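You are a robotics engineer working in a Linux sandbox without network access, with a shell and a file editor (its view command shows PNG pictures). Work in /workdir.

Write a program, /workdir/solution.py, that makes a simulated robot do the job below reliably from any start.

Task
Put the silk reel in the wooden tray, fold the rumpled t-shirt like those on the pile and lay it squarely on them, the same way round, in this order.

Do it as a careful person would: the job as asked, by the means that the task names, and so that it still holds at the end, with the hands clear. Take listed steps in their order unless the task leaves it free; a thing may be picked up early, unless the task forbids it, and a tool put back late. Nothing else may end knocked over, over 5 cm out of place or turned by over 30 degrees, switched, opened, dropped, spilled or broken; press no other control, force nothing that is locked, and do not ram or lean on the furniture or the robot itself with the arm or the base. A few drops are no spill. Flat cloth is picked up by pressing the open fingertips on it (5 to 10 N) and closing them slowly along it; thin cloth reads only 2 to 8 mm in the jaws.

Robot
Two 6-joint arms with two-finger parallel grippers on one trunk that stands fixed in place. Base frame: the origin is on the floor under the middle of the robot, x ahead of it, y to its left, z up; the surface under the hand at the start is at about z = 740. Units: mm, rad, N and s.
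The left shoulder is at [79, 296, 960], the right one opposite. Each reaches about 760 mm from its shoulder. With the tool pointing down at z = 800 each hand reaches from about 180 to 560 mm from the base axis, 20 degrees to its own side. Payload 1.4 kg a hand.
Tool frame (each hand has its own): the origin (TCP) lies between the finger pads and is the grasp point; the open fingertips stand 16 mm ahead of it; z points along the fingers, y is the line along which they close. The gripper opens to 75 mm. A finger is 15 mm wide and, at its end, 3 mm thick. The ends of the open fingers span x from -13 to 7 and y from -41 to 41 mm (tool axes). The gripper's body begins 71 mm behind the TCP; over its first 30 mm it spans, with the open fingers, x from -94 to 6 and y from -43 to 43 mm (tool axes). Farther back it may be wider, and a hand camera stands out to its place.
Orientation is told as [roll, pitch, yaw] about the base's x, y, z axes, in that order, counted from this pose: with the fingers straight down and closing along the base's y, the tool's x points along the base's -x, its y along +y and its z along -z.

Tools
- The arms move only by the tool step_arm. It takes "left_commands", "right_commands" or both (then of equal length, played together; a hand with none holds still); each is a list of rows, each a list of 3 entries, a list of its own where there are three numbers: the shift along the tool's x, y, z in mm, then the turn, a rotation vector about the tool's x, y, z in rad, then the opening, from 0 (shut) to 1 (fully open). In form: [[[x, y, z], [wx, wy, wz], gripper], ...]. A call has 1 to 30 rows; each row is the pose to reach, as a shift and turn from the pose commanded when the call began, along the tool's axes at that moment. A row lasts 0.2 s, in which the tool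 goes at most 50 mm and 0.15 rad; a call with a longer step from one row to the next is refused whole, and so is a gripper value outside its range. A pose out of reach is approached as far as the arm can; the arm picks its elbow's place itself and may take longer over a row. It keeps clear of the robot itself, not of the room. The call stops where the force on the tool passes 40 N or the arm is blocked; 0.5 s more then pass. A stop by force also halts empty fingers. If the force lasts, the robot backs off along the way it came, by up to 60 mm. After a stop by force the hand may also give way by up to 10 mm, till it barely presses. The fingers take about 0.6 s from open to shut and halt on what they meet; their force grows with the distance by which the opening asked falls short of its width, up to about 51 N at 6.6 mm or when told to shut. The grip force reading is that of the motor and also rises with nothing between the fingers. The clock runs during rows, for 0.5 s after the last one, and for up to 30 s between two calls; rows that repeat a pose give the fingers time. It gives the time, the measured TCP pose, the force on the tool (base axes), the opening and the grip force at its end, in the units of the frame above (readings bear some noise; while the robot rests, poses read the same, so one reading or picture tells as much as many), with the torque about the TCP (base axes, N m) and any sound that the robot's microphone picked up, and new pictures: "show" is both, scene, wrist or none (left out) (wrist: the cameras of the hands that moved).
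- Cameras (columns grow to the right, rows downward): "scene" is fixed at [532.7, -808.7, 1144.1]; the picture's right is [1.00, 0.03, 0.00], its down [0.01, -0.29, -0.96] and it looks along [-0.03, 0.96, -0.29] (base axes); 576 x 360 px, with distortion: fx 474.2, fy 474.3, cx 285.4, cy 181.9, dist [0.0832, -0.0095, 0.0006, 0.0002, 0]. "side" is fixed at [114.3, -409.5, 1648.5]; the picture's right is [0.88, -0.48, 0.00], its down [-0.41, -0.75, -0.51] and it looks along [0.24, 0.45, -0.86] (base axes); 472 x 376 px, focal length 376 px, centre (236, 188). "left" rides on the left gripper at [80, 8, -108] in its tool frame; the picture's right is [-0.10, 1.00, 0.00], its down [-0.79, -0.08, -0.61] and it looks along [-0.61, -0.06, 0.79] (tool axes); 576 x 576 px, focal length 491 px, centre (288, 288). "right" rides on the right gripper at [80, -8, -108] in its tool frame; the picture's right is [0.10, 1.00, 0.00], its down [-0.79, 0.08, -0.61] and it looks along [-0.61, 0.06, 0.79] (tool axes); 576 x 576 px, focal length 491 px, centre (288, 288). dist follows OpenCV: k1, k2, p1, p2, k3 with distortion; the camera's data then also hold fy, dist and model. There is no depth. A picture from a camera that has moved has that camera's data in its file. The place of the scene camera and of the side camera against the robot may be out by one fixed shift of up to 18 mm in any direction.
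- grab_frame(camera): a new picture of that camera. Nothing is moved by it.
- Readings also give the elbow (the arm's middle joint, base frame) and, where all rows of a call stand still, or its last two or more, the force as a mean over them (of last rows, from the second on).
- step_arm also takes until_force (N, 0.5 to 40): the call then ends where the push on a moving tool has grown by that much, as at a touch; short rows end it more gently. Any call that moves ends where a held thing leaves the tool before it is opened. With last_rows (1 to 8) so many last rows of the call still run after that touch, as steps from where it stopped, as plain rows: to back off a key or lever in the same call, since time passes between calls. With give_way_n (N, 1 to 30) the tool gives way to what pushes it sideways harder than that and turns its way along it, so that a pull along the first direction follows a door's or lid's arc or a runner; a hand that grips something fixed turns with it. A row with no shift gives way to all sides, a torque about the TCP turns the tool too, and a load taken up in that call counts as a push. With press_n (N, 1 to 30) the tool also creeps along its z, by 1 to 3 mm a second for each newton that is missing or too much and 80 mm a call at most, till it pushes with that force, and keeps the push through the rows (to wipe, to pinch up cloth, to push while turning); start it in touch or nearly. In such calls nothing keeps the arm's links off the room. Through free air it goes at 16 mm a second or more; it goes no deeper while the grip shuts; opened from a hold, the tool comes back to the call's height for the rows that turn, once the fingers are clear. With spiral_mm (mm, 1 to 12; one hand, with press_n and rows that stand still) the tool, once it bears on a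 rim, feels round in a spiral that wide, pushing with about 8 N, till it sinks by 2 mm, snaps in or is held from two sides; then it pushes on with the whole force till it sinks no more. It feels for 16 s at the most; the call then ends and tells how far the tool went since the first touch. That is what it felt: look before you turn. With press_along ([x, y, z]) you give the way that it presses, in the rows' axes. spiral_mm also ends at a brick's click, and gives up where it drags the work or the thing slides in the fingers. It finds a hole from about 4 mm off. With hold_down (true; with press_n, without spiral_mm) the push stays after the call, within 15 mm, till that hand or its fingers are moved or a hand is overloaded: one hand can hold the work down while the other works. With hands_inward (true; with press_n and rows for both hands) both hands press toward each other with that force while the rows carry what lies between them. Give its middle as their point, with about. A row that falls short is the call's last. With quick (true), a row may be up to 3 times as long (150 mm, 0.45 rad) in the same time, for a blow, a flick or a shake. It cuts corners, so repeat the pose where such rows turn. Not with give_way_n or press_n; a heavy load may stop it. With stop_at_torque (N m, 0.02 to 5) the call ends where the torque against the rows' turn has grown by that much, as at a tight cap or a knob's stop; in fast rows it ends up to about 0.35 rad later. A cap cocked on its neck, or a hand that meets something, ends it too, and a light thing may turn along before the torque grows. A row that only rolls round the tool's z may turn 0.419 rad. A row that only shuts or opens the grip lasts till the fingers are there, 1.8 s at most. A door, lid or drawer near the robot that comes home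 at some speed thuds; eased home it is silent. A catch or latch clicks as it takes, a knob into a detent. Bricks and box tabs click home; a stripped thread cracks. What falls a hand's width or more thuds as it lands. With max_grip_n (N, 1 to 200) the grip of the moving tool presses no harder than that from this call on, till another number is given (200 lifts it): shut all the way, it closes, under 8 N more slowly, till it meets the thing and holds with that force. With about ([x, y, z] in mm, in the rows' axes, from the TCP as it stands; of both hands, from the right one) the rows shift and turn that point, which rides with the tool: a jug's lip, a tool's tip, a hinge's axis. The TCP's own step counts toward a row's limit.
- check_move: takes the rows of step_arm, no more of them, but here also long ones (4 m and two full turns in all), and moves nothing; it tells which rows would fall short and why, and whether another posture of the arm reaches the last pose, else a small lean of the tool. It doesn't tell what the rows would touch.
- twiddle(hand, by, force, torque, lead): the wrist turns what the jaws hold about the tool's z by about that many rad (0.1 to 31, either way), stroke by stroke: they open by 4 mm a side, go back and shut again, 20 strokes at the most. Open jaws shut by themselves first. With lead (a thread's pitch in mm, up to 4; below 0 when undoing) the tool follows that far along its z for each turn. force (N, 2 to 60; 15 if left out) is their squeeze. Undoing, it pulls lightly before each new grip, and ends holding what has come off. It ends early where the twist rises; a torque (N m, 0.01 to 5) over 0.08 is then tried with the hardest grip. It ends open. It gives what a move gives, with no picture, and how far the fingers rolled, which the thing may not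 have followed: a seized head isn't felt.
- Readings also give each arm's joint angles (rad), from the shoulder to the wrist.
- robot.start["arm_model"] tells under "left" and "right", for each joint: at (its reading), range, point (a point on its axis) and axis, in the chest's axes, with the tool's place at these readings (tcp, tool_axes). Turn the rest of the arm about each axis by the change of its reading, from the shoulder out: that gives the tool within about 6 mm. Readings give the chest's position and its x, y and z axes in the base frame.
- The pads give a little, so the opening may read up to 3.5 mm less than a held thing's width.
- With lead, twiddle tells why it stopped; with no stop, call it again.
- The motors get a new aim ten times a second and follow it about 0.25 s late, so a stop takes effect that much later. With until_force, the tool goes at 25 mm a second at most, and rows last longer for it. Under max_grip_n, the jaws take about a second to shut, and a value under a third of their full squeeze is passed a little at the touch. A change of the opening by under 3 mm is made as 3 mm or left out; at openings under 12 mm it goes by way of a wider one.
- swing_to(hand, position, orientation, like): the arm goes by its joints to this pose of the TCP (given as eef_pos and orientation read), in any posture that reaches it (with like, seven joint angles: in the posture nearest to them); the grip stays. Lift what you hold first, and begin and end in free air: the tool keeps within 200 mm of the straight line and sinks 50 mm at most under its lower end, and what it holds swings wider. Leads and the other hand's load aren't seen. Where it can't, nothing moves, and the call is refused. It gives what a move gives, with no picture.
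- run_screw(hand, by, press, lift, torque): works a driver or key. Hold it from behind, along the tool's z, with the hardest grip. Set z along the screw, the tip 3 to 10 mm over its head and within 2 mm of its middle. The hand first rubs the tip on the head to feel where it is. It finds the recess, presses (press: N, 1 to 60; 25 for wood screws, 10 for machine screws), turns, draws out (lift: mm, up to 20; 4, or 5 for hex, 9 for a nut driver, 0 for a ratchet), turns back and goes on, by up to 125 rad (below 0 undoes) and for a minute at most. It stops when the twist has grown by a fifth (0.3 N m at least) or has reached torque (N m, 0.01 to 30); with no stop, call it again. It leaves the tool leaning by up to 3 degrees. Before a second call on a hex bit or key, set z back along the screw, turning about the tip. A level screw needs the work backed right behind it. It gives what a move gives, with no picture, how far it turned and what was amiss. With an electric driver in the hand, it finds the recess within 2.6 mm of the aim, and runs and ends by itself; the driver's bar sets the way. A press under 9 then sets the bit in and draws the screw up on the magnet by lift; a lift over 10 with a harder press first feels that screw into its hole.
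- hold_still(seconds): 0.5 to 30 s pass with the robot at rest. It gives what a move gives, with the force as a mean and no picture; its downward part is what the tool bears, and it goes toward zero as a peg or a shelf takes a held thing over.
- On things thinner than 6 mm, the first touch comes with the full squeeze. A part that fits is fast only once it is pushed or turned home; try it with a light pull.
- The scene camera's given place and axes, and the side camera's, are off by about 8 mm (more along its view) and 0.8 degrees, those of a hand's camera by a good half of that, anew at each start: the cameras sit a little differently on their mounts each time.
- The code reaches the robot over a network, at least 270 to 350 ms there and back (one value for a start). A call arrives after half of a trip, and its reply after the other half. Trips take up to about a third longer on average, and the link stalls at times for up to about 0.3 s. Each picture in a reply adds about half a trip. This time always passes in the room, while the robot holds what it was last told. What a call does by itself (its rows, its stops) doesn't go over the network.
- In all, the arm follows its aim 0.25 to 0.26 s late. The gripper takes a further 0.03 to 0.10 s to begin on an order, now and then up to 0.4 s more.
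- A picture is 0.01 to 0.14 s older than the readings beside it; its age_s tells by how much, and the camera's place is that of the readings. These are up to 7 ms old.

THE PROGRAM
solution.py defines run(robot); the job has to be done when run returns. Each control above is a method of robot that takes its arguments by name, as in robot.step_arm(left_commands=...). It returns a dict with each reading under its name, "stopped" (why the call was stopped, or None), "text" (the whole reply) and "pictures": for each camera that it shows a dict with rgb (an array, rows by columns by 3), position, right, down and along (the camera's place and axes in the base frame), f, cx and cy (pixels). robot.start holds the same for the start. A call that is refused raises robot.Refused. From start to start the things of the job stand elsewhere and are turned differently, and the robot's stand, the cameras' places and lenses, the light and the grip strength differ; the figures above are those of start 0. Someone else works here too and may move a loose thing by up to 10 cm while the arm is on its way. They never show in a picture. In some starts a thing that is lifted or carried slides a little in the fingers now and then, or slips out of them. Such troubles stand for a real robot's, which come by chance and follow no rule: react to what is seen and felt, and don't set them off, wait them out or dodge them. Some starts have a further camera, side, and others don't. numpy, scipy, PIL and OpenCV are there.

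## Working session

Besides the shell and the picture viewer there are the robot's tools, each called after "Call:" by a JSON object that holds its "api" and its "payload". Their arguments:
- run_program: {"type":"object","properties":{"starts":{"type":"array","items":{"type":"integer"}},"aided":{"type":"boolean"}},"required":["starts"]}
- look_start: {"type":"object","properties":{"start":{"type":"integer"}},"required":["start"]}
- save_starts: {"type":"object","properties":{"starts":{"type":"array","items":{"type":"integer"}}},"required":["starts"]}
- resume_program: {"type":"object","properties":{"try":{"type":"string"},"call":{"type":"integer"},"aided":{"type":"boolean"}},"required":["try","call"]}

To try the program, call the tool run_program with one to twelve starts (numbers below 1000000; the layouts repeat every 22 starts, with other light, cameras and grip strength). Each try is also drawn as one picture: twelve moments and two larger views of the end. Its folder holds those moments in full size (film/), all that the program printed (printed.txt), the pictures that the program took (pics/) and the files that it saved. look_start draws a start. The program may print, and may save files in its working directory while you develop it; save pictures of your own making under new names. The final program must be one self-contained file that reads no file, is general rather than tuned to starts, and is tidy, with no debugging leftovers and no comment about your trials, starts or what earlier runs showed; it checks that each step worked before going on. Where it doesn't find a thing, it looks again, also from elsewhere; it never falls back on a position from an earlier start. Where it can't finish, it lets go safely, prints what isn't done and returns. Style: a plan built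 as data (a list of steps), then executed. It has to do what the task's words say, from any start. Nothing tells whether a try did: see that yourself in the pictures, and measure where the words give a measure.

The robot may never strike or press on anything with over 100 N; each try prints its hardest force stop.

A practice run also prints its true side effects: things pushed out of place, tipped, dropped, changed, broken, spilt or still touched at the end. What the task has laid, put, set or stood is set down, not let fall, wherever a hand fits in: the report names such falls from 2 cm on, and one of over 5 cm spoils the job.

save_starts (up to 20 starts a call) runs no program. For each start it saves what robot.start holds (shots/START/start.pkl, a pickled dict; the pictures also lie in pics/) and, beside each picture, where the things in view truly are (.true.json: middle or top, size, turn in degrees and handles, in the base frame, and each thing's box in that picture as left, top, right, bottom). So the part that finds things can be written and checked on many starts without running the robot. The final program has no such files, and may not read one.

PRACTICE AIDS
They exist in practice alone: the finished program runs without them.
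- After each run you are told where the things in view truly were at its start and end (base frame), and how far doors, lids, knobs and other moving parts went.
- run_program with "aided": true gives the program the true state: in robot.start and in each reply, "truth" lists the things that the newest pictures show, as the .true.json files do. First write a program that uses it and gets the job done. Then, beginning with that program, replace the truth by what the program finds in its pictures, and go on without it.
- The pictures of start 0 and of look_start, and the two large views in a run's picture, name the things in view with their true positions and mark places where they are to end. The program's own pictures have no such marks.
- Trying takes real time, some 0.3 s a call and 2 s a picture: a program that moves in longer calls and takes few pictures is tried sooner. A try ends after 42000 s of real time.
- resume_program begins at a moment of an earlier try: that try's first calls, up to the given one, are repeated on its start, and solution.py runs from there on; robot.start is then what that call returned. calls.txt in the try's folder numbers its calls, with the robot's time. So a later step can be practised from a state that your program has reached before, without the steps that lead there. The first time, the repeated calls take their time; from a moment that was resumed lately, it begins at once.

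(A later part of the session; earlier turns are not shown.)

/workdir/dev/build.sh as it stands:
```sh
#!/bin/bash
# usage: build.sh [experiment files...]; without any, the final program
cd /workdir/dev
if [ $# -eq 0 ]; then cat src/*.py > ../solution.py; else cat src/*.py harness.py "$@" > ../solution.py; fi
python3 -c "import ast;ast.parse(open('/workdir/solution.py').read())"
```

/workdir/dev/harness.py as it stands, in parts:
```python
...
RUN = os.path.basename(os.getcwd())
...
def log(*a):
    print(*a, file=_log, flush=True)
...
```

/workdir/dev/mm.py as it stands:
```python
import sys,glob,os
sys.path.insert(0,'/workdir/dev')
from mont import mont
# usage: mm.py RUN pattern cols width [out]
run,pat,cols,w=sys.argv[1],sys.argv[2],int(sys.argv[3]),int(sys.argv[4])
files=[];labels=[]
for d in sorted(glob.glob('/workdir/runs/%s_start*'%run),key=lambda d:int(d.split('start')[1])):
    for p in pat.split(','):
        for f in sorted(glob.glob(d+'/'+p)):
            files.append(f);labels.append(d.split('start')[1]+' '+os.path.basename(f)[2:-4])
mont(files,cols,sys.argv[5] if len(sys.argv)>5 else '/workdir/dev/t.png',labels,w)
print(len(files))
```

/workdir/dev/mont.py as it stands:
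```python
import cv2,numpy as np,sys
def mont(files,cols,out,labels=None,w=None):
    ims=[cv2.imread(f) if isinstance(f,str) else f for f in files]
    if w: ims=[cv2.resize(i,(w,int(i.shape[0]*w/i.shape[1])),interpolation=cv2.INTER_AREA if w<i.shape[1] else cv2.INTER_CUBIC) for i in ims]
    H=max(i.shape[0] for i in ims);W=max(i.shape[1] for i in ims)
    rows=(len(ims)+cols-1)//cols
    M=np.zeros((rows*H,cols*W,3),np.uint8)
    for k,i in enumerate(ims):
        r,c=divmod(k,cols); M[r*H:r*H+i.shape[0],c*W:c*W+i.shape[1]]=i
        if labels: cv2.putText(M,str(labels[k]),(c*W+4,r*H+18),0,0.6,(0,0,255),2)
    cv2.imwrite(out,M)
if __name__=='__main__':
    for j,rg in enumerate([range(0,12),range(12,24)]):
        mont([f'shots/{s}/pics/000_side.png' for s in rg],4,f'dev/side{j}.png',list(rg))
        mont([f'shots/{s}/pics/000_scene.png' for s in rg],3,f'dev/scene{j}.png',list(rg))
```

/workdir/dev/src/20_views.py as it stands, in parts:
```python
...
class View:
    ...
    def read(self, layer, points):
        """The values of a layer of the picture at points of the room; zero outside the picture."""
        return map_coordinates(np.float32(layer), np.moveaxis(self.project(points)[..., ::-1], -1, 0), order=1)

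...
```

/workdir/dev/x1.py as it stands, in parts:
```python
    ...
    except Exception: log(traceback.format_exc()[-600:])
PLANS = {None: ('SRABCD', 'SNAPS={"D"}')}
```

```bash
cd /workdir/dev; python3 - <<'E'
s=open('x1.py').read()
s=s[:s.index('PLANS = {')]+'''PLANS = {None: ('SRABCD', 'SNAPS={"D"}')}
for i, k in enumerate((0, 1, 2, 3, 5, 9, 11, 13, 15, 17, 19, 20)):
    PLANS[k] = ('SRABCD', 'SNAPS={"D"};' + ('', 'B.update(gap=22,down=12);', 'B.update(turn=0,down=10,inset=12);')[i % 3] + ('', 'C.update(gap=22,sweep=45);')[i // 6]
                + ('', 'D.update(roll=.35,opening=40,inset=14)', 'D.update(roll=.6,opening=44,inset=13)', 'D.update(roll=.6,opening=34,inset=10)')[i % 4])
'''
open('x1.py','w').write(s)
E
./build.sh x1.py; python3 fake.py 13; grep -v '^#' /tmp/dry_start13/log.txt | cut -c1-160 | grep -v seen
```

```text
SNAPS={"D"};B.update(gap=22,down=12);C.update(gap=22,sweep=45);D.update(roll=.6,opening=34,inset=10)
S t 0.0
R t 0.0
   silk reel [580,-335] 0  true [580,-335,761]
  carry right to [361,220] [-4,60,34]
   tray [361,220] 0  true [361,220,750]
   tray [361,220] 0  true [361,220,750]
   silk reel [366,228] 0  true [580,-335,761]
   tray [361,220] 0  true [361,220,750]
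A t 0.0
  place -125 [540,-30]
  pinch l off[-6,15,-27] ang[-21,1,3] w4.0 r off[-28,-8,-37] ang[-4,7,-2] w4.0
  hold l off[-4,4,2] ang[-110,-9,22] w4.0 r off[0,3,-1] ang[-49,-12,22] w4.0
  down l off[1,2,-4] ang[-115,13,42] w4.0 r off[3,-3,-4] ang[-98,2,1] w4.0
B t 0.0
  pinch l off[-19,6,-31] ang[55,3,4] w4.0 r off[-8,-14,-23] ang[36,1,-1] w4.0
  hold l off[1,-1,-4] ang[55,10,-8] w4.0 r off[3,-2,-4] ang[34,11,-3] w4.0
  fit 0 [-221,-1] miss 1.9
C t 0.0
  pinch l off[-27,37,-46] ang[-35,16,3] w4.0 r off[-8,-8,-31] ang[-36,-8,-3] w4.0
  hold l off[-2,4,-8] ang[-42,43,15] w4.0 r off[0,4,-4] ang[-46,0,25] w4.0
  fit -1 [111,0] miss 1.8
D t 0.0
   pile [388,-467] 0  true [388,-467,771]
  pinch l off[-57,35,-57] ang[58,19,-20] w4.0 r off[-38,-23,-69] ang[30,30,33] w4.0
  hold l off[-1,-1,9] ang[53,27,-27] w4.0 r off[-2,-4,3] ang[53,35,3] w4.0
  down l off[-4,12,-5] ang[1,73,-75] w4.0 r off[3,-1,-3] ang[2,25,-1] w4.0
  end TRUE [[-16,574],[-144,352],[97,182],[113,620],[230,412]] top 54 box [[102,625],[-144,352],[86,176],[248,454]] pile [0,0]
```

Call:
{"api": "run_program", "payload": {"starts": [0,1,2,3,5,9,11,13,15,17,19,20], "aided": true}}

```text
start 0: the program ran to its end; ended at 259 s after 154 calls; force stops 0; side effects: ct top is still touched; picture: runs/019_start0/film.png
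truly, at the start (base frame, mm): silk reel middle [666.0, -145.0, 761.0], turned -50.0 degrees; wooden tray top [285.0, 405.0, 744.0], turned -107.0 degrees; rumpled t-shirt middle [372.0, 119.0, 748.0], its own corners (two of the hem, then the upper outer ends) [[300.0, 270.0, 742.0], [173.0, 49.0, 742.0], [415.0, -121.0, 743.0], [429.0, 317.0, 741.0]], the middle of its top edge [547.0, 110.0, 742.0], 67% lying open; folded yellow t-shirt middle [338.0, -267.0, 771.0], turned -89.0 degrees; folded yellow t-shirt middle [349.0, -274.0, 750.0], turned -91.0 degrees; neck disc middle [319.0, -555.0, 744.0], turned -90.0 degrees; wooden tray middle [285.0, 405.0, 750.0], turned -107.0 degrees
truly, at the end (base frame, mm): silk reel middle [282.0, 405.0, 766.0], turned 132.0 degrees; wooden tray top [285.0, 405.0, 744.0], turned -107.0 degrees; rumpled t-shirt middle [529.0, 56.0, 747.0], its own corners (two of the hem, then the upper outer ends) [[607.0, 267.0, 750.0], [671.0, 207.0, 751.0], [427.0, -23.0, 746.0], [506.0, -20.0, 765.0]], the middle of its top edge [422.0, -110.0, 742.0], 58% lying open; folded yellow t-shirt middle [349.0, -274.0, 750.0], turned -91.0 degrees; folded yellow t-shirt middle [338.0, -267.0, 771.0], turned -89.0 degrees

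start 1: the program ran to its end; ended at 279 s after 160 calls; force stops 0; side effects: none; picture: runs/019_start1/film.png
truly, at the start (base frame, mm): silk reel middle [574.0, -149.0, 761.0], turned 67.0 degrees; wooden tray top [288.0, 479.0, 744.0], turned -112.0 degrees; rumpled t-shirt middle [382.0, 200.0, 748.0], its own corners (two of the hem, then the upper outer ends) [[281.0, 334.0, 742.0], [202.0, 91.0, 742.0], [473.0, -26.0, 743.0], [398.0, 406.0, 741.0]], the middle of its top edge [555.0, 227.0, 742.0], 67% lying open; folded yellow t-shirt middle [338.0, -217.0, 771.0], turned -89.0 degrees; neck disc middle [319.0, -505.0, 744.0], turned -90.0 degrees; folded yellow t-shirt middle [349.0, -224.0, 750.0], turned -91.0 degrees; wooden tray middle [288.0, 479.0, 750.0], turned -112.0 degrees
truly, at the end (base frame, mm): silk reel middle [283.0, 481.0, 766.0], turned -179.0 degrees; wooden tray top [289.0, 480.0, 744.0], turned -112.0 degrees; rumpled t-shirt middle [321.0, -227.0, 795.0], its own corners (two of the hem, then the upper outer ends) [[438.0, -142.0, 790.0], [367.0, -262.0, 787.0], [307.0, -225.0, 802.0], [306.0, -213.0, 794.0]], the middle of its top edge [409.0, -207.0, 789.0], 30% lying open; wooden tray middle [289.0, 480.0, 750.0], turned -112.0 degrees; folded yellow t-shirt middle [338.0, -217.0, 771.0], turned -89.0 degrees; folded yellow t-shirt middle [349.0, -224.0, 750.0], turned -91.0 degrees

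start 2: the program ran to its end; ended at 126 s after 77 calls; force stops 0; side effects: none; picture: runs/019_start2/film.png
truly, at the start (base frame, mm): silk reel middle [514.0, -280.0, 761.0], turned -87.0 degrees; wooden tray top [375.0, 512.0, 744.0], turned -126.0 degrees; rumpled t-shirt middle [383.0, 158.0, 748.0], its own corners (two of the hem, then the upper outer ends) [[304.0, 306.0, 742.0], [188.0, 79.0, 742.0], [438.0, -79.0, 743.0], [431.0, 359.0, 741.0]], the middle of its top edge [559.0, 158.0, 742.0], 67% lying open; folded yellow t-shirt middle [338.0, -267.0, 771.0], turned -89.0 degrees; folded yellow t-shirt middle [349.0, -274.0, 750.0], turned -91.0 degrees; neck disc middle [319.0, -555.0, 744.0], turned -90.0 degrees; wooden tray middle [375.0, 512.0, 750.0], turned -126.0 degrees
truly, at the end (base frame, mm): silk reel middle [373.0, 506.0, 766.0], turned 32.0 degrees; wooden tray top [375.0, 512.0, 744.0], turned -126.0 degrees; rumpled t-shirt middle [383.0, 158.0, 748.0], its own corners (two of the hem, then the upper outer ends) [[304.0, 306.0, 742.0], [188.0, 79.0, 742.0], [438.0, -79.0, 743.0], [431.0, 359.0, 741.0]], the middle of its top edge [559.0, 158.0, 742.0], 67% lying open; folded yellow t-shirt middle [338.0, -267.0, 771.0], turned -89.0 degrees; folded yellow t-shirt middle [349.0, -274.0, 750.0], turned -91.0 degrees; wooden tray middle [375.0, 512.0, 750.0], turned -126.0 degrees

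start 3: the program ran to its end; ended at 330 s after 208 calls; force stops 2, the hardest at 40 N; side effects: none; picture: runs/019_start3/film.png
truly, at the start (base frame, mm): silk reel middle [546.0, -187.0, 761.0], turned -90.0 degrees; wooden tray top [260.0, 352.0, 744.0], turned -127.0 degrees; rumpled t-shirt middle [408.0, 34.0, 748.0], its own corners (two of the hem, then the upper outer ends) [[295.0, 159.0, 742.0], [238.0, -90.0, 742.0], [519.0, -182.0, 743.0], [405.0, 241.0, 741.0]], the middle of its top edge [578.0, 77.0, 742.0], 67% lying open; folded yellow t-shirt middle [338.0, -367.0, 771.0], turned -89.0 degrees; folded yellow t-shirt middle [349.0, -374.0, 750.0], turned -91.0 degrees; wooden tray middle [260.0, 352.0, 750.0], turned -127.0 degrees
truly, at the end (base frame, mm): silk reel middle [269.0, -171.0, 761.0], turned -41.0 degrees; wooden tray top [260.0, 352.0, 744.0], turned -127.0 degrees; rumpled t-shirt middle [303.0, -384.0, 797.0], its own corners (two of the hem, then the upper outer ends) [[340.0, -444.0, 783.0], [374.0, -437.0, 783.0], [296.0, -386.0, 785.0], [275.0, -272.0, 741.0]], the middle of its top edge [420.0, -364.0, 783.0], 29% lying open; wooden tray middle [260.0, 352.0, 750.0], turned -127.0 degrees; folded yellow t-shirt middle [338.0, -367.0, 771.0], turned -89.0 degrees; folded yellow t-shirt middle [349.0, -374.0, 750.0], turned -91.0 degrees

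start 5: the program ran to its end; ended at 276 s after 166 calls; force stops 0; side effects: ct reel was dropped, not set down; silk reel was let fall 19 cm into its place; picture: runs/019_start5/film.png
truly, at the start (base frame, mm): silk reel middle [602.0, -231.0, 761.0], turned 72.0 degrees; rumpled t-shirt middle [392.0, 162.0, 748.0], its own corners (two of the hem, then the upper outer ends) [[314.0, 311.0, 742.0], [197.0, 83.0, 742.0], [446.0, -75.0, 743.0], [441.0, 363.0, 741.0]], the middle of its top edge [568.0, 161.0, 742.0], 67% lying open; folded yellow t-shirt middle [338.0, -267.0, 771.0], turned -89.0 degrees; folded yellow t-shirt middle [349.0, -274.0, 750.0], turned -91.0 degrees; neck disc middle [319.0, -555.0, 744.0], turned -90.0 degrees; wooden tray middle [353.0, 463.0, 750.0], turned -72.0 degrees
truly, at the end (base frame, mm): silk reel middle [463.0, 475.0, 756.0], turned 96.0 degrees; wooden tray top [352.0, 462.0, 744.0], turned -72.0 degrees; rumpled t-shirt middle [392.0, 162.0, 748.0], its own corners (two of the hem, then the upper outer ends) [[314.0, 311.0, 742.0], [197.0, 83.0, 742.0], [446.0, -75.0, 743.0], [441.0, 363.0, 741.0]], the middle of its top edge [568.0, 161.0, 742.0], 67% lying open; wooden tray middle [352.0, 462.0, 750.0], turned -72.0 degrees; folded yellow t-shirt middle [338.0, -267.0, 771.0], turned -89.0 degrees; neck disc middle [319.0, -555.0, 744.0], turned -90.0 degrees; folded yellow t-shirt middle [349.0, -274.0, 750.0], turned -91.0 degrees; shoulder piece middle [222.0, -555.0, 753.0], turned -77.0 degrees; form slice middle [318.0, -672.0, 753.0], turned -95.0 degrees; form slice middle [418.0, -672.0, 753.0], turned -97.0 degrees

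start 9: the program ran to its end; ended at 229 s after 134 calls; force stops 0; side effects: ct top is still touched; picture: runs/019_start9/film.png
truly, at the start (base frame, mm): silk reel middle [542.0, -431.0, 761.0], turned -139.0 degrees; wooden tray top [340.0, 280.0, 744.0], turned -100.0 degrees; rumpled t-shirt middle [365.0, -30.0, 748.0], its own corners (two of the hem, then the upper outer ends) [[290.0, 121.0, 742.0], [167.0, -103.0, 742.0], [412.0, -268.0, 743.0], [418.0, 170.0, 741.0]], the middle of its top edge [540.0, -35.0, 742.0], 67% lying open; folded yellow t-shirt middle [338.0, -417.0, 771.0], turned -89.0 degrees; folded yellow t-shirt middle [349.0, -424.0, 750.0], turned -91.0 degrees; wooden tray middle [340.0, 280.0, 750.0], turned -100.0 degrees; shoulder piece middle [222.0, -705.0, 753.0], turned -77.0 degrees; neck disc middle [319.0, -705.0, 744.0], turned -90.0 degrees
truly, at the end (base frame, mm): silk reel middle [338.0, 284.0, 766.0], turned -59.0 degrees; wooden tray top [340.0, 280.0, 744.0], turned -100.0 degrees; rumpled t-shirt middle [518.0, -47.0, 746.0], its own corners (two of the hem, then the upper outer ends) [[617.0, 152.0, 751.0], [672.0, 101.0, 759.0], [416.0, -112.0, 746.0], [475.0, -159.0, 754.0]], the middle of its top edge [418.0, -211.0, 742.0], 57% lying open; folded yellow t-shirt middle [338.0, -417.0, 771.0], turned -89.0 degrees; folded yellow t-shirt middle [349.0, -424.0, 750.0], turned -91.0 degrees; wooden tray middle [340.0, 280.0, 750.0], turned -100.0 degrees

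start 11: the program ran to its end; ended at 188 s after 99 calls; force stops 0; side effects: none; picture: runs/019_start11/film.png
truly, at the start (base frame, mm): silk reel middle [650.0, 27.0, 761.0], turned -135.0 degrees; wooden tray top [365.0, 481.0, 744.0], turned -117.0 degrees; rumpled t-shirt middle [396.0, 198.0, 748.0], its own corners (two of the hem, then the upper outer ends) [[297.0, 333.0, 742.0], [215.0, 91.0, 742.0], [484.0, -29.0, 743.0], [415.0, 403.0, 742.0]], the middle of its top edge [570.0, 223.0, 742.0], 67% lying open; folded yellow t-shirt middle [338.0, -217.0, 771.0], turned -89.0 degrees; folded yellow t-shirt middle [349.0, -224.0, 750.0], turned -91.0 degrees; wooden tray middle [365.0, 481.0, 750.0], turned -117.0 degrees; neck disc middle [319.0, -505.0, 744.0], turned -90.0 degrees
truly, at the end (base frame, mm): silk reel middle [367.0, 483.0, 766.0], turned -80.0 degrees; wooden tray top [365.0, 481.0, 744.0], turned -117.0 degrees; rumpled t-shirt middle [507.0, 127.0, 750.0], its own corners (two of the hem, then the upper outer ends) [[592.0, 337.0, 750.0], [652.0, 249.0, 756.0], [411.0, 48.0, 747.0], [456.0, 57.0, 766.0]], the middle of its top edge [386.0, -17.0, 745.0], 57% lying open; folded yellow t-shirt middle [338.0, -217.0, 771.0], turned -89.0 degrees; folded yellow t-shirt middle [349.0, -224.0, 750.0], turned -91.0 degrees; wooden tray middle [365.0, 481.0, 750.0], turned -117.0 degrees

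start 13: the program ran to its end; ended at 340 s after 189 calls; force stops 1, the hardest at 40 N; side effects: none; picture: runs/019_start13/film.png
truly, at the start (base frame, mm): silk reel middle [580.0, -335.0, 761.0], turned -115.0 degrees; wooden tray top [361.0, 220.0, 744.0], turned -62.0 degrees; rumpled t-shirt middle [443.0, -45.0, 748.0], its own corners (two of the hem, then the upper outer ends) [[372.0, 107.0, 742.0], [244.0, -115.0, 742.0], [485.0, -285.0, 743.0], [501.0, 153.0, 741.0]], the middle of its top edge [618.0, -55.0, 742.0], 68% lying open; wooden tray middle [361.0, 220.0, 750.0], turned -62.0 degrees; folded yellow t-shirt middle [388.0, -467.0, 771.0], turned -89.0 degrees; folded yellow t-shirt middle [399.0, -474.0, 750.0], turned -91.0 degrees
truly, at the end (base frame, mm): silk reel middle [363.0, 219.0, 766.0], turned -50.0 degrees; wooden tray top [361.0, 220.0, 744.0], turned -62.0 degrees; rumpled t-shirt middle [361.0, -481.0, 801.0], its own corners (two of the hem, then the upper outer ends) [[412.0, -507.0, 783.0], [433.0, -526.0, 783.0], [355.0, -453.0, 787.0], [315.0, -395.0, 788.0]], the middle of its top edge [474.0, -457.0, 783.0], 28% lying open; folded yellow t-shirt middle [388.0, -467.0, 771.0], turned -89.0 degrees; folded yellow t-shirt middle [399.0, -474.0, 750.0], turned -91.0 degrees; wooden tray middle [361.0, 220.0, 750.0], turned -62.0 degrees

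start 15: the program ran to its end; ended at 329 s after 177 calls; force stops 0; side effects: none; picture: runs/019_start15/film.png
truly, at the start (base frame, mm): silk reel middle [532.0, -309.0, 761.0], turned 12.0 degrees; wooden tray top [266.0, 271.0, 744.0], turned -117.0 degrees; rumpled t-shirt middle [411.0, 54.0, 748.0], its own corners (two of the hem, then the upper outer ends) [[331.0, 202.0, 742.0], [216.0, -26.0, 742.0], [467.0, -183.0, 743.0], [458.0, 255.0, 741.0]], the middle of its top edge [586.0, 55.0, 742.0], 67% lying open; wooden tray middle [266.0, 271.0, 750.0], turned -117.0 degrees; folded yellow t-shirt middle [338.0, -367.0, 771.0], turned -89.0 degrees; folded yellow t-shirt middle [349.0, -374.0, 750.0], turned -91.0 degrees
truly, at the end (base frame, mm): silk reel middle [268.0, 274.0, 766.0], turned 84.0 degrees; wooden tray top [266.0, 270.0, 744.0], turned -116.0 degrees; rumpled t-shirt middle [330.0, -374.0, 795.0], its own corners (two of the hem, then the upper outer ends) [[432.0, -334.0, 790.0], [413.0, -404.0, 788.0], [315.0, -338.0, 800.0], [357.0, -335.0, 792.0]], the middle of its top edge [431.0, -359.0, 787.0], 27% lying open; folded yellow t-shirt middle [338.0, -367.0, 771.0], turned -89.0 degrees; folded yellow t-shirt middle [349.0, -374.0, 750.0], turned -91.0 degrees; wooden tray middle [266.0, 270.0, 750.0], turned -116.0 degrees; shoulder piece middle [222.0, -655.0, 753.0], turned -77.0 degrees; neck disc middle [319.0, -655.0, 744.0], turned -90.0 degrees

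start 17: the program ran to its end; ended at 99 s after 64 calls; force stops 0; side effects: none; picture: runs/019_start17/film.png
truly, at the start (base frame, mm): silk reel middle [583.0, -304.0, 761.0], turned -170.0 degrees; wooden tray top [341.0, 375.0, 744.0], turned -100.0 degrees; rumpled t-shirt middle [459.0, 52.0, 748.0], its own corners (two of the hem, then the upper outer ends) [[404.0, 210.0, 742.0], [254.0, 4.0, 742.0], [476.0, -191.0, 743.0], [538.0, 243.0, 741.0]], the middle of its top edge [632.0, 24.0, 742.0], 67% lying open; folded yellow t-shirt middle [388.0, -367.0, 771.0], turned -89.0 degrees; wooden tray middle [341.0, 375.0, 750.0], turned -100.0 degrees; folded yellow t-shirt middle [399.0, -374.0, 750.0], turned -91.0 degrees; shoulder piece middle [272.0, -655.0, 753.0], turned -77.0 degrees; neck disc middle [369.0, -655.0, 744.0], turned -90.0 degrees
truly, at the end (base frame, mm): silk reel middle [275.0, -164.0, 761.0], turned -104.0 degrees; wooden tray top [341.0, 375.0, 744.0], turned -100.0 degrees; rumpled t-shirt middle [459.0, 52.0, 748.0], its own corners (two of the hem, then the upper outer ends) [[404.0, 210.0, 742.0], [254.0, 4.0, 742.0], [476.0, -191.0, 743.0], [538.0, 243.0, 741.0]], the middle of its top edge [632.0, 24.0, 742.0], 67% lying open; shoulder piece middle [272.0, -655.0, 753.0], turned -77.0 degrees; folded yellow t-shirt middle [388.0, -367.0, 771.0], turned -89.0 degrees; folded yellow t-shirt middle [399.0, -374.0, 750.0], turned -91.0 degrees; neck disc middle [369.0, -655.0, 744.0], turned -90.0 degrees; wooden tray middle [341.0, 375.0, 750.0], turned -100.0 degrees; bun foot middle [271.0, -772.0, 754.0], turned -78.0 degrees; form slice middle [368.0, -772.0, 753.0], turned -95.0 degrees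; form slice middle [468.0, -772.0, 753.0], turned -97.0 degrees

start 19: the program ran to its end; ended at 306 s after 171 calls; force stops 0; side effects: none; picture: runs/019_start19/film.png
truly, at the start (base frame, mm): silk reel middle [572.0, -228.0, 761.0], turned -115.0 degrees; wooden tray top [401.0, 534.0, 744.0], turned -55.0 degrees; rumpled t-shirt middle [431.0, 155.0, 748.0], its own corners (two of the hem, then the upper outer ends) [[353.0, 304.0, 742.0], [236.0, 77.0, 742.0], [484.0, -82.0, 743.0], [480.0, 356.0, 741.0]], the middle of its top edge [607.0, 154.0, 742.0], 67% lying open; shoulder piece middle [272.0, -505.0, 753.0], turned -77.0 degrees; neck disc middle [369.0, -505.0, 744.0], turned -90.0 degrees; folded yellow t-shirt middle [388.0, -217.0, 771.0], turned -89.0 degrees; folded yellow t-shirt middle [399.0, -224.0, 750.0], turned -91.0 degrees; wooden tray middle [401.0, 534.0, 750.0], turned -55.0 degrees; form slice middle [368.0, -622.0, 753.0], turned -95.0 degrees; form slice middle [468.0, -622.0, 753.0], turned -97.0 degrees
truly, at the end (base frame, mm): silk reel middle [391.0, 529.0, 766.0], turned 17.0 degrees; wooden tray top [401.0, 534.0, 744.0], turned -55.0 degrees; rumpled t-shirt middle [350.0, -243.0, 798.0], its own corners (two of the hem, then the upper outer ends) [[433.0, -257.0, 783.0], [468.0, -294.0, 783.0], [328.0, -212.0, 789.0], [328.0, -168.0, 783.0]], the middle of its top edge [442.0, -222.0, 783.0], 27% lying open; folded yellow t-shirt middle [388.0, -217.0, 771.0], turned -89.0 degrees; wooden tray middle [401.0, 534.0, 750.0], turned -55.0 degrees; folded yellow t-shirt middle [399.0, -224.0, 750.0], turned -91.0 degrees

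start 20: the program ran to its end; ended at 299 s after 174 calls; force stops 1, the hardest at 40 N; side effects: ct top is still touched; picture: runs/019_start20/film.png
truly, at the start (base frame, mm): silk reel middle [573.0, -294.0, 761.0], turned 109.0 degrees; wooden tray top [333.0, 214.0, 744.0], turned -97.0 degrees; rumpled t-shirt middle [443.0, -1.0, 748.0], its own corners (two of the hem, then the upper outer ends) [[357.0, 144.0, 742.0], [251.0, -89.0, 742.0], [508.0, -235.0, 743.0], [481.0, 202.0, 741.0]], the middle of its top edge [618.0, 7.0, 742.0], 68% lying open; folded yellow t-shirt middle [388.0, -417.0, 771.0], turned -89.0 degrees; folded yellow t-shirt middle [399.0, -424.0, 750.0], turned -91.0 degrees; wooden tray middle [333.0, 214.0, 750.0], turned -97.0 degrees
truly, at the end (base frame, mm): silk reel middle [335.0, 219.0, 766.0], turned 171.0 degrees; wooden tray top [333.0, 214.0, 744.0], turned -97.0 degrees; rumpled t-shirt middle [521.0, -58.0, 751.0], its own corners (two of the hem, then the upper outer ends) [[559.0, 50.0, 752.0], [634.0, -11.0, 753.0], [496.0, -43.0, 759.0], [513.0, -27.0, 745.0]], the middle of its top edge [589.0, 11.0, 747.0], 30% lying open; wooden tray middle [333.0, 214.0, 750.0], turned -97.0 degrees; folded yellow t-shirt middle [388.0, -417.0, 771.0], turned -89.0 degrees; folded yellow t-shirt middle [399.0, -424.0, 750.0], turned -91.0 degrees
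```

```bash
cd /workdir/dev; cat > lg.sh <<'E'
#!/bin/bash
# lg.sh RUN pattern [width]
for d in $(ls -d /workdir/runs/$1_start* | sort -t t -k3 -n -V); do echo "== ${d##*start}"; grep -v '^#' $d/log.txt | grep -E "$2" | sed 's/  */ /g' | cut -c1-${3:-150}; done
E
chmod +x lg.sh; ./lg.sh 019 'carry|TROUBLE|Trouble|Stopped|Error|step_arm|CHECK|JUMP|, in ' 170
```

```text
sort: options '-nV' are incompatible
```

```bash
cd /workdir/dev; sed -i 's/sort -t t -k3 -n -V/sort -V/' lg.sh; ./lg.sh 019 'carry|TROUBLE|Trouble|Stopped|Error|step_arm|CHECK|JUMP' 170
```

```text
== 0
 carry right to [280,-110] [15,75,43]
 carry left to [283,405] [-60,60,9]
 raise Trouble("the fingers get no hold of the shirt")
<run_path>.Trouble: the fingers get no hold of the shirt
== 1
 carry left to [283,484] [-40,74,43]
== 2
 carry right to [280,-110] [1,41,9]
 carry left to [378,495] [-62,31,17]
75 CHECK left hand would fall short: row 16, 17 (row 16: the arm would meet the robot's body; short by 7.0 mm and 0.07 rad; another posture of the arm reaches the last po
 raise Trouble("the edge of the shirt is not where it was")
<run_path>.Trouble: the edge of the shirt is not where it was
== 3
 carry right to [280,-170] [13,65,17]
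 carry left to [270,358] [-65,50,9]
 TROUBLE the reel is no longer where it was
 carry left to [270,358] [-65,50,9]
 TROUBLE the reel is no longer where it was
 carry left to [270,358] [-65,50,9]
 TROUBLE the reel is no longer where it was
82 CHECK left hand would fall short: row 3 (row 3: the arm would meet the other arm; short by 12.0 mm and 0.017 rad; another posture of the arm reaches the last pose)
174 step_arm real 18 t 284.6 w 0.8 4.2 stopped in row 5 (left hand): the force on the tool passed its limit at 40 N (the readings are from after the stop); the commanded 
188 step_arm real 11 t 299.0 w 38.2 4.2 stopped in row 1 (left hand): the force on the tool passed its limit at 40 N (the readings are from after the stop); the commanded
== 5
 carry right to [280,-110] [7,41,17]
 carry left to [349,463] [-62,29,9]
 TROUBLE the tray is not to be seen
72 step_arm real 2 t 119.1 w 74.7 74.9 {'heard': 'thud'}
 carry left to [349,464] [15,30,9]
 TROUBLE the tray is not to be seen
 raise Trouble(f"the {name} is not to be seen")
<run_path>.Trouble: the silk reel is not to be seen
== 9
 carry right to [341,281] [-15,64,43]
 raise Trouble("the fingers get no hold of the shirt")
<run_path>.Trouble: the fingers get no hold of the shirt
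== 11
 carry left to [369,473] [-25,29,43]
 raise Trouble("the edge of the shirt is not where it was")
<run_path>.Trouble: the edge of the shirt is not where it was
== 13
 carry right to [351,216] [-4,61,34]
154 step_arm real 6 t 275.3 w 34.4 31.5 stopped in row 2 (left hand): the force on the tool passed its limit at 40 N (the readings are from after the stop); the commanded
175 CHECK left hand would fall short: row 18 (row 18: the arm would meet the other arm; short by 5.0 mm and 0.017 rad; no clear posture reaches the last pose from here; i
== 15
 carry right to [264,274] [0,70,43]
 JUMP 1.39 [0, 0, 4] 10
98 CHECK left hand would fall short: row 2, 3, 4, 6 (row 2: the arm would meet the other arm; short by 11.0 mm and 0.07 rad; no clear posture reaches the last pose from h
 JUMP 0.98 [4, 0, 5] 10
 JUMP 0.91 [1, 0, 4] 9
== 17
 carry right to [280,-170] [-2,65,17]
60 step_arm real 3 t 94.9 w 74.9 74.9 {'the left forearm leant on something, up to 25 N': ''}
62 step_arm real 2 t 97.0 w 74.9 74.9 stopped in row 3 (left hand): the arm was blocked (forearm on something outside); the commanded pose is now the measured one {'the l
 raise Stopped(stopped)
<run_path>.Stopped: stopped in row 3 (left hand): the arm was blocked (forearm on something outside); the commanded pose is now the measured one
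== 19
 carry right to [280,-60] [8,47,17]
 carry left to [397,528] [-59,34,9]
== 20
 carry right to [327,216] [1,63,34]
77 CHECK right hand would fall short: row 8 (row 8: the arm would meet the other arm; short by 5.0 mm and 0.017 rad; no clear posture reaches the last pose from here)
154 step_arm real 14 t 276.1 w 39.5 6.8 stopped in row 2 (left hand): the force on the tool passed its limit at 40 N (the readings are from after the stop); the commanded
 raise Trouble("the fingers get no hold of the shirt")
<run_path>.Trouble: the fingers get no hold of the shirt
```

```bash
cd /workdir/dev; ./lg.sh 019 'SNAPS|pinch|place|end|^[A-D] ' 150 | sed 's/SNAPS={"D"};//' | awk '/^[A-D] t/{printf "%s", $1; next} {print}' | sed 's/ off\[[^]]*\]//g'
```

```text
== 0

A place -125 [540,70]
 pinch l-2 r+0 l ang[-35,-16,0] w2.4 r ang[-15,15,0] w4.1
B pinch l-2 r+8 l ang[54,4,-1] w2.4 r ang[37,6,-1] w1.7
C pinch l+2 r-2 l ang[-32,25,1] w0.0 r ang[-35,-7,1] w4.4
 pinch l+8 l ang[-31,27,2] w0.0
 pinch l+8 l ang[-31,27,2] w1.5
 taken = pinch(rig, spots, 8, 6)
 File "solution.py", line 1052, in pinch
== 1
B.update(gap=22,down=12);D.update(roll=.35,opening=40,inset=14)
A place -145 [520,110]
 pinch l+0 r-0 l ang[-38,-10,0] w2.8 r ang[29,35,1] w1.8
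B pinch l-10 r-8 l ang[26,39,-1] w2.0 r ang[24,39,0] w1.6
C pinch l-6 r-2 l ang[-56,27,2] w5.6 r ang[125,14,-2] w4.0
D pinch l-0 r-2 l ang[28,5,-19] w2.0 r ang[23,36,20] w7.0
 pinch l-4 l ang[28,5,-19] w4.0
 end TRUE [[100,75],[29,-45],[-31,-8],[-32,4],[71,10]] top 90 box [[100,98],[-101,91],[-93,-129],[93,-102]] pile [0,0]
== 2
B.update(turn=0,down=10,inset=12);D.update(roll=.6,opening=44,inset=13)
A place -125 [540,50]
 station = {hand: taken.goal for hand, taken in pinch(rig, spots, 7, 3).items()}
 File "solution.py", line 1039, in pinch
== 3
D.update(roll=.6,opening=34,inset=10)
A place -125 [540,-30]
 pinch l-4 r-6 l ang[-2,-2,0] w3.6 r ang[13,22,0] w4.5
B pinch l-0 r-2 l ang[52,4,-1] w2.0 r ang[38,5,-1] w1.8
C pinch l-6 r+2 l ang[-36,27,1] w0.0 r ang[-40,-1,1] w2.0
 pinch l+0 l ang[-35,29,1] w2.1
D pinch l-4 r+2 l ang[58,16,-32] w2.1 r ang[33,43,34] w4.3
 end TRUE [[2,-77],[36,-70],[-42,-19],[-63,95],[82,3]] top 101 box [[74,85],[-107,85],[-70,-123],[74,-89]] pile [0,0]
== 5
B.update(gap=22,down=12);
== 9
B.update(turn=0,down=10,inset=12);D.update(roll=.35,opening=40,inset=14)
A place -125 [540,-30]
 pinch l-2 r+2 l ang[-25,-17,0] w2.6 r ang[-10,2,0] w4.2
B pinch l+2 r+0 l ang[54,4,-1] w2.1 r ang[53,4,-2] w2.1
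C pinch l+0 r-4 l ang[-34,26,1] w0.0 r ang[-37,-1,1] w1.3
 pinch l-0 r-2 l ang[-34,26,1] w0.0 r ang[-37,-1,1] w4.7
 pinch l+10 l ang[-33,27,2] w1.0
 taken = pinch(rig, spots, 8, 6)
 File "solution.py", line 1052, in pinch
== 11
C.update(gap=22,sweep=45);D.update(roll=.6,opening=44,inset=13)
A place -125 [520,110]
 pinch l-2 r-0 l ang[-32,-9,0] w4.0 r ang[34,33,1] w1.8
B pinch l-2 r+2 l ang[54,6,-1] w2.2 r ang[40,16,-1] w1.5
C taken = pinch(rig, spots, 8, 6)
 File "solution.py", line 1039, in pinch
== 13
B.update(gap=22,down=12);C.update(gap=22,sweep=45);D.update(roll=.6,opening=34,inset=10)
A place -125 [540,-10]
 pinch l-2 r-0 l ang[-20,1,0] w2.2 r ang[-4,11,0] w4.2
B pinch l+2 r+2 l ang[53,4,0] w2.1 r ang[37,4,-1] w1.6
C pinch l+2 r-0 l ang[-33,21,1] w0.0 r ang[-36,-11,1] w3.4
 pinch l+4 r+4 l ang[-33,22,1] w0.0 r ang[-36,-11,0] w5.0
 pinch l+12 l ang[-33,25,1] w3.8
D pinch l-2 r+0 l-2 r+4 l ang[61,18,-33] w4.0 r ang[37,46,34] w3.8
 end TRUE [[24,-40],[45,-59],[-33,14],[-73,72],[86,10]] top 107 box [[76,92],[-118,88],[-77,-119],[78,-78]] pile [0,0]
== 15
B.update(turn=0,down=10,inset=12);C.update(gap=22,sweep=45);
A place -125 [540,-30]
 pinch l-4 r-2 l ang[-20,-5,0] w4.6 r ang[-3,19,0] w4.6
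B pinch l+2 r+4 l ang[53,4,-1] w2.3 r ang[52,4,-1] w2.0
C pinch l+2 r+0 l ang[-34,24,1] w0.0 r ang[-36,-7,1] w1.4
 pinch l+6 r+4 l ang[-33,24,1] w0.0 r ang[-37,-7,1] w5.8
 pinch l+14 l ang[-33,26,2] w3.8
D pinch l-2 r+2 l ang[54,-12,-2] w7.0 r ang[53,32,2] w6.7
 end TRUE [[94,33],[75,-37],[-23,29],[19,32],[93,8]] top 88 box [[90,94],[-108,82],[-83,-119],[91,-90]] pile [0,0]
== 17
C.update(gap=22,sweep=45);D.update(roll=.35,opening=40,inset=14)
== 19
B.update(gap=22,down=12);C.update(gap=22,sweep=45);D.update(roll=.6,opening=44,inset=13)
A place -145 [520,110]
 pinch l-2 r-0 l ang[-30,3,0] w4.6 r ang[17,29,1] w1.9
B pinch l-2 r+4 l ang[29,35,-1] w2.4 r ang[45,27,-1] w1.9
C pinch l-2 r-4 l ang[-57,26,2] w3.2 r ang[120,23,-1] w4.9
D pinch l-2 r-2 l ang[30,1,-32] w4.9 r ang[28,43,34] w6.8
 end TRUE [[45,-40],[80,-77],[-60,5],[-60,49],[54,-5]] top 91 box [[57,81],[-130,64],[-92,-130],[83,-87]] pile [0,0]
== 20
B.update(turn=0,down=10,inset=12);C.update(gap=22,sweep=45);D.update(roll=.6,opening=34,inset=10)
A place -125 [540,-30]
 pinch l-2 r-4 l ang[-14,3,0] w4.6 r ang[2,17,0] w3.0
B pinch l+0 r+2 l ang[55,4,0] w2.3 r ang[54,4,-1] w2.7
C pinch l+2 r+2 l ang[-34,23,1] w0.0 r ang[-35,-5,1] w2.7
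 pinch l+8 l ang[-33,26,1] w1.9
D pinch l-2 r+2 l ang[56,16,-33] w2.7 r ang[34,44,33] w7.6
 pinch l+0 l+0 l ang[52,6,-32] w2.7
 taken = pinch(rig, spots, D["force"], 12, 3.0)
 File "solution.py", line 1052, in pinch
```

```bash
cd /workdir/dev; python3 mm.py 019 'o_*_b.jpg' 10 180; cp t.png t2.png; python3 mm.py 019 'o_*_c.jpg,o_999*' 6 280
```

```text
9
11
```

View /workdir/dev/t2.png

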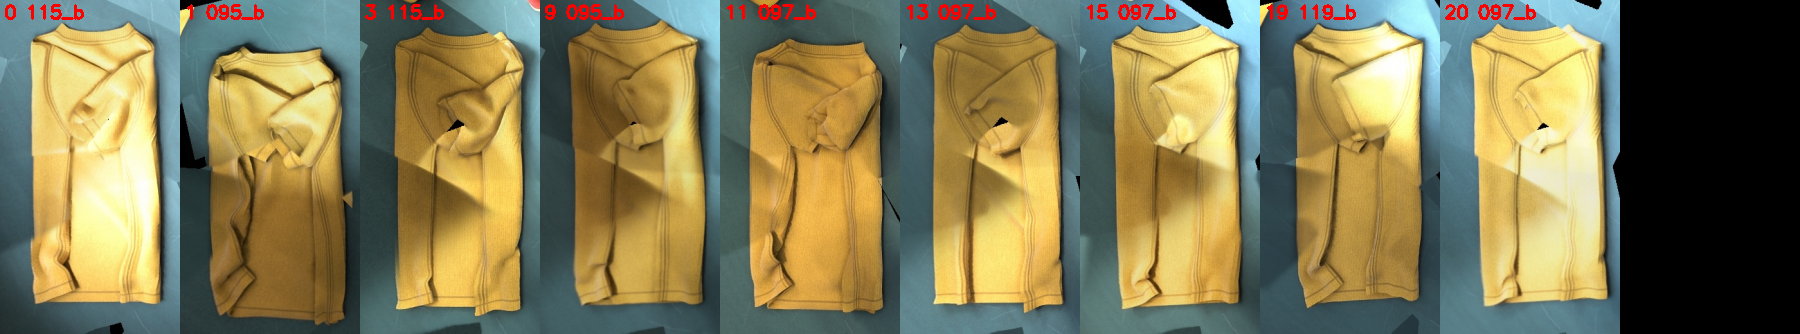

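View /workdir/dev/t.png

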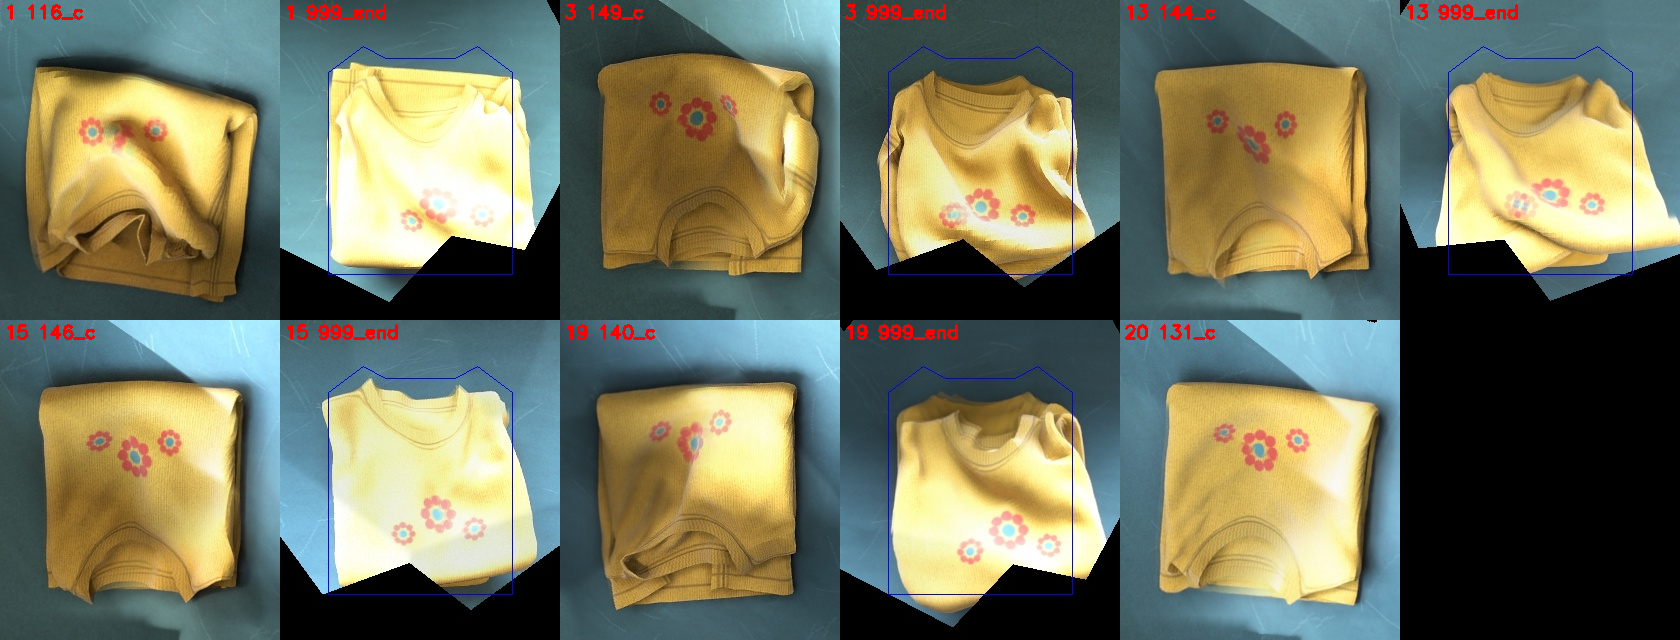

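```bash
cd /workdir/dev; python3 mm.py 019 'p_*_Cl.jpg' 6 270; ./lg.sh 019 'pinch|^C t' 150 | grep -A3 '^C t' | grep -E 'off' | head -24
```

```text
19
 pinch l+2 r-2 l off[3,4,2] ang[-32,25,1] w0.0 r off[2,2,-1] ang[-35,-7,1] w4.4
 pinch l+8 l off[7,4,3] ang[-31,27,2] w0.0
 pinch l+8 l off[8,3,3] ang[-31,27,2] w1.5
 pinch l-6 r-2 l off[10,-1,4] ang[-56,27,2] w5.6 r off[8,4,0] ang[125,14,-2] w4.0
 pinch l-0 r-2 l off[-5,2,-6] ang[28,5,-19] w2.0 r off[0,-1,-2] ang[23,36,20] w7.0
 pinch l-4 l off[-4,4,-5] ang[28,5,-19] w4.0
 pinch l-6 r+2 l off[3,1,3] ang[-36,27,1] w0.0 r off[4,3,-2] ang[-40,-1,1] w2.0
 pinch l+0 l off[6,0,3] ang[-35,29,1] w2.1
 pinch l-4 r+2 l off[-10,6,-6] ang[58,16,-32] w2.1 r off[1,-1,0] ang[33,43,34] w4.3
 pinch l+0 r-4 l off[5,1,5] ang[-34,26,1] w0.0 r off[5,2,1] ang[-37,-1,1] w1.3
 pinch l-0 r-2 l off[5,2,5] ang[-34,26,1] w0.0 r off[3,2,1] ang[-37,-1,1] w4.7
 pinch l+10 l off[7,2,5] ang[-33,27,2] w1.0
 pinch l+2 r-0 l off[2,1,3] ang[-33,21,1] w0.0 r off[4,2,-2] ang[-36,-11,1] w3.4
 pinch l+4 r+4 l off[3,4,3] ang[-33,22,1] w0.0 r off[1,1,-2] ang[-36,-11,0] w5.0
 pinch l+12 l off[2,3,4] ang[-33,25,1] w3.8
 pinch l+2 r+0 l off[4,2,5] ang[-34,24,1] w0.0 r off[4,4,0] ang[-36,-7,1] w1.4
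 pinch l+6 r+4 l off[3,4,5] ang[-33,24,1] w0.0 r off[3,3,0] ang[-37,-7,1] w5.8
 pinch l+14 l off[4,4,5] ang[-33,26,2] w3.8
 pinch l-2 r-4 l off[10,0,4] ang[-57,26,2] w3.2 r off[4,3,3] ang[120,23,-1] w4.9
 pinch l-2 r-2 l off[-4,10,-7] ang[30,1,-32] w4.9 r off[-1,-4,-5] ang[28,43,34] w6.8
 pinch l+2 r+2 l off[2,3,3] ang[-34,23,1] w0.0 r off[2,1,-1] ang[-35,-5,1] w2.7
 pinch l+8 l off[3,3,3] ang[-33,26,1] w1.9
 pinch l-2 r+2 l off[-8,4,-7] ang[56,16,-33] w2.7 r off[0,-4,-5] ang[34,44,33] w7.6
```

View /workdir/dev/t.png

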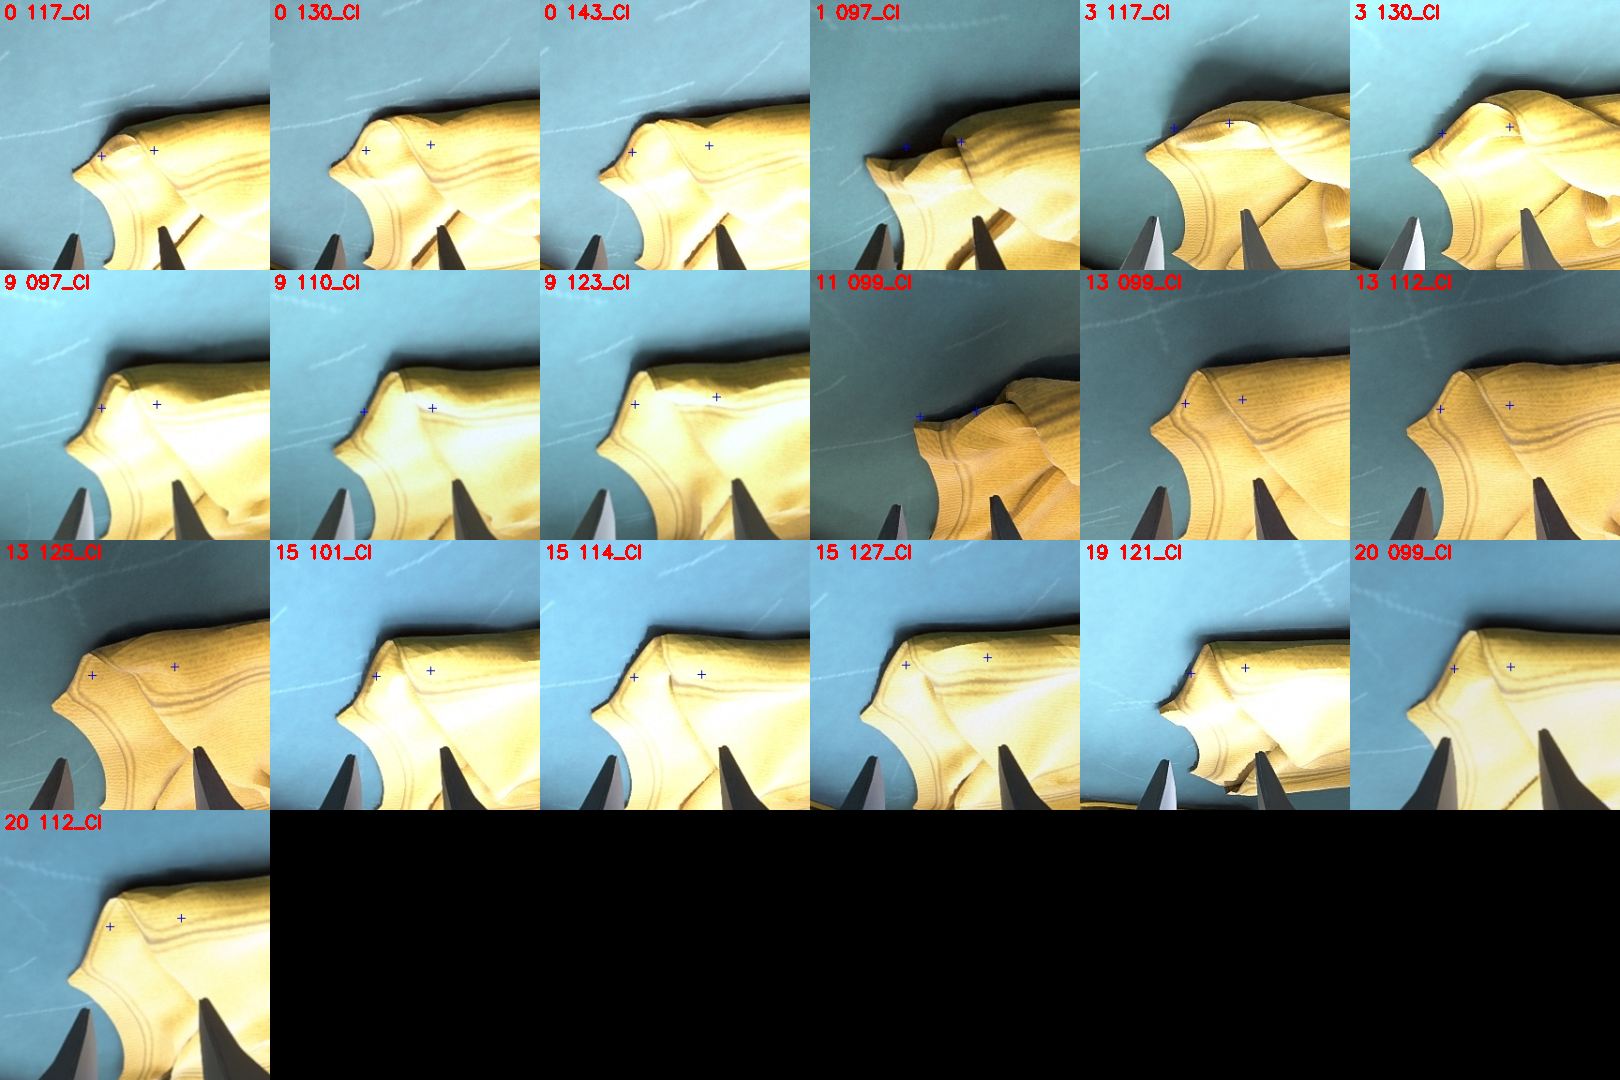

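```bash
cd /workdir/dev; python3 mm.py 019 'o_*_a.jpg' 5 320; ./lg.sh 019 'hold|down|^[AB] t' 150 | grep -A2 '^A t' | grep -E 'off' | sed 's/ off\[[^]]*\]//g' | paste - -
```

```text
9
 hold l ang[-98,-9,21] w2.2 r ang[-43,-12,22] w2.6	 down l ang[-119,-3,32] w2.0 r ang[-85,1,1] w2.6
 hold l ang[-93,-11,25] w2.8 r ang[-41,-19,35] w1.6	 down l ang[-116,5,37] w2.8 r ang[-73,3,-3] w1.6
 hold l ang[-111,-9,25] w3.1 r ang[-48,-12,26] w2.3	 down l ang[-115,12,40] w3.0 r ang[-97,1,1] w2.2
 hold l ang[-110,-8,23] w2.3 r ang[-49,-10,23] w3.9	 down l ang[-115,15,41] w2.1 r ang[-98,1,1] w3.9
 hold l ang[-90,-9,21] w3.7 r ang[-39,-13,24] w1.5	 down l ang[-116,-3,26] w3.5 r ang[-80,1,1] w1.5
 hold l ang[-106,-8,21] w2.2 r ang[-48,-11,20] w3.9	 down l ang[-118,7,39] w2.1 r ang[-95,1,1] w3.8
 hold l ang[-109,-9,22] w4.1 r ang[-48,-12,23] w3.8	 down l ang[-115,14,41] w4.1 r ang[-97,1,1] w2.3
 hold l ang[-93,-12,25] w2.4 r ang[-41,-18,34] w1.9	 down l ang[-114,8,37] w2.4 r ang[-73,3,-4] w1.9
 hold l ang[-109,-8,22] w2.3 r ang[-49,-11,22] w3.0	 down l ang[-119,8,41] w2.3 r ang[-97,1,1] w3.0
```

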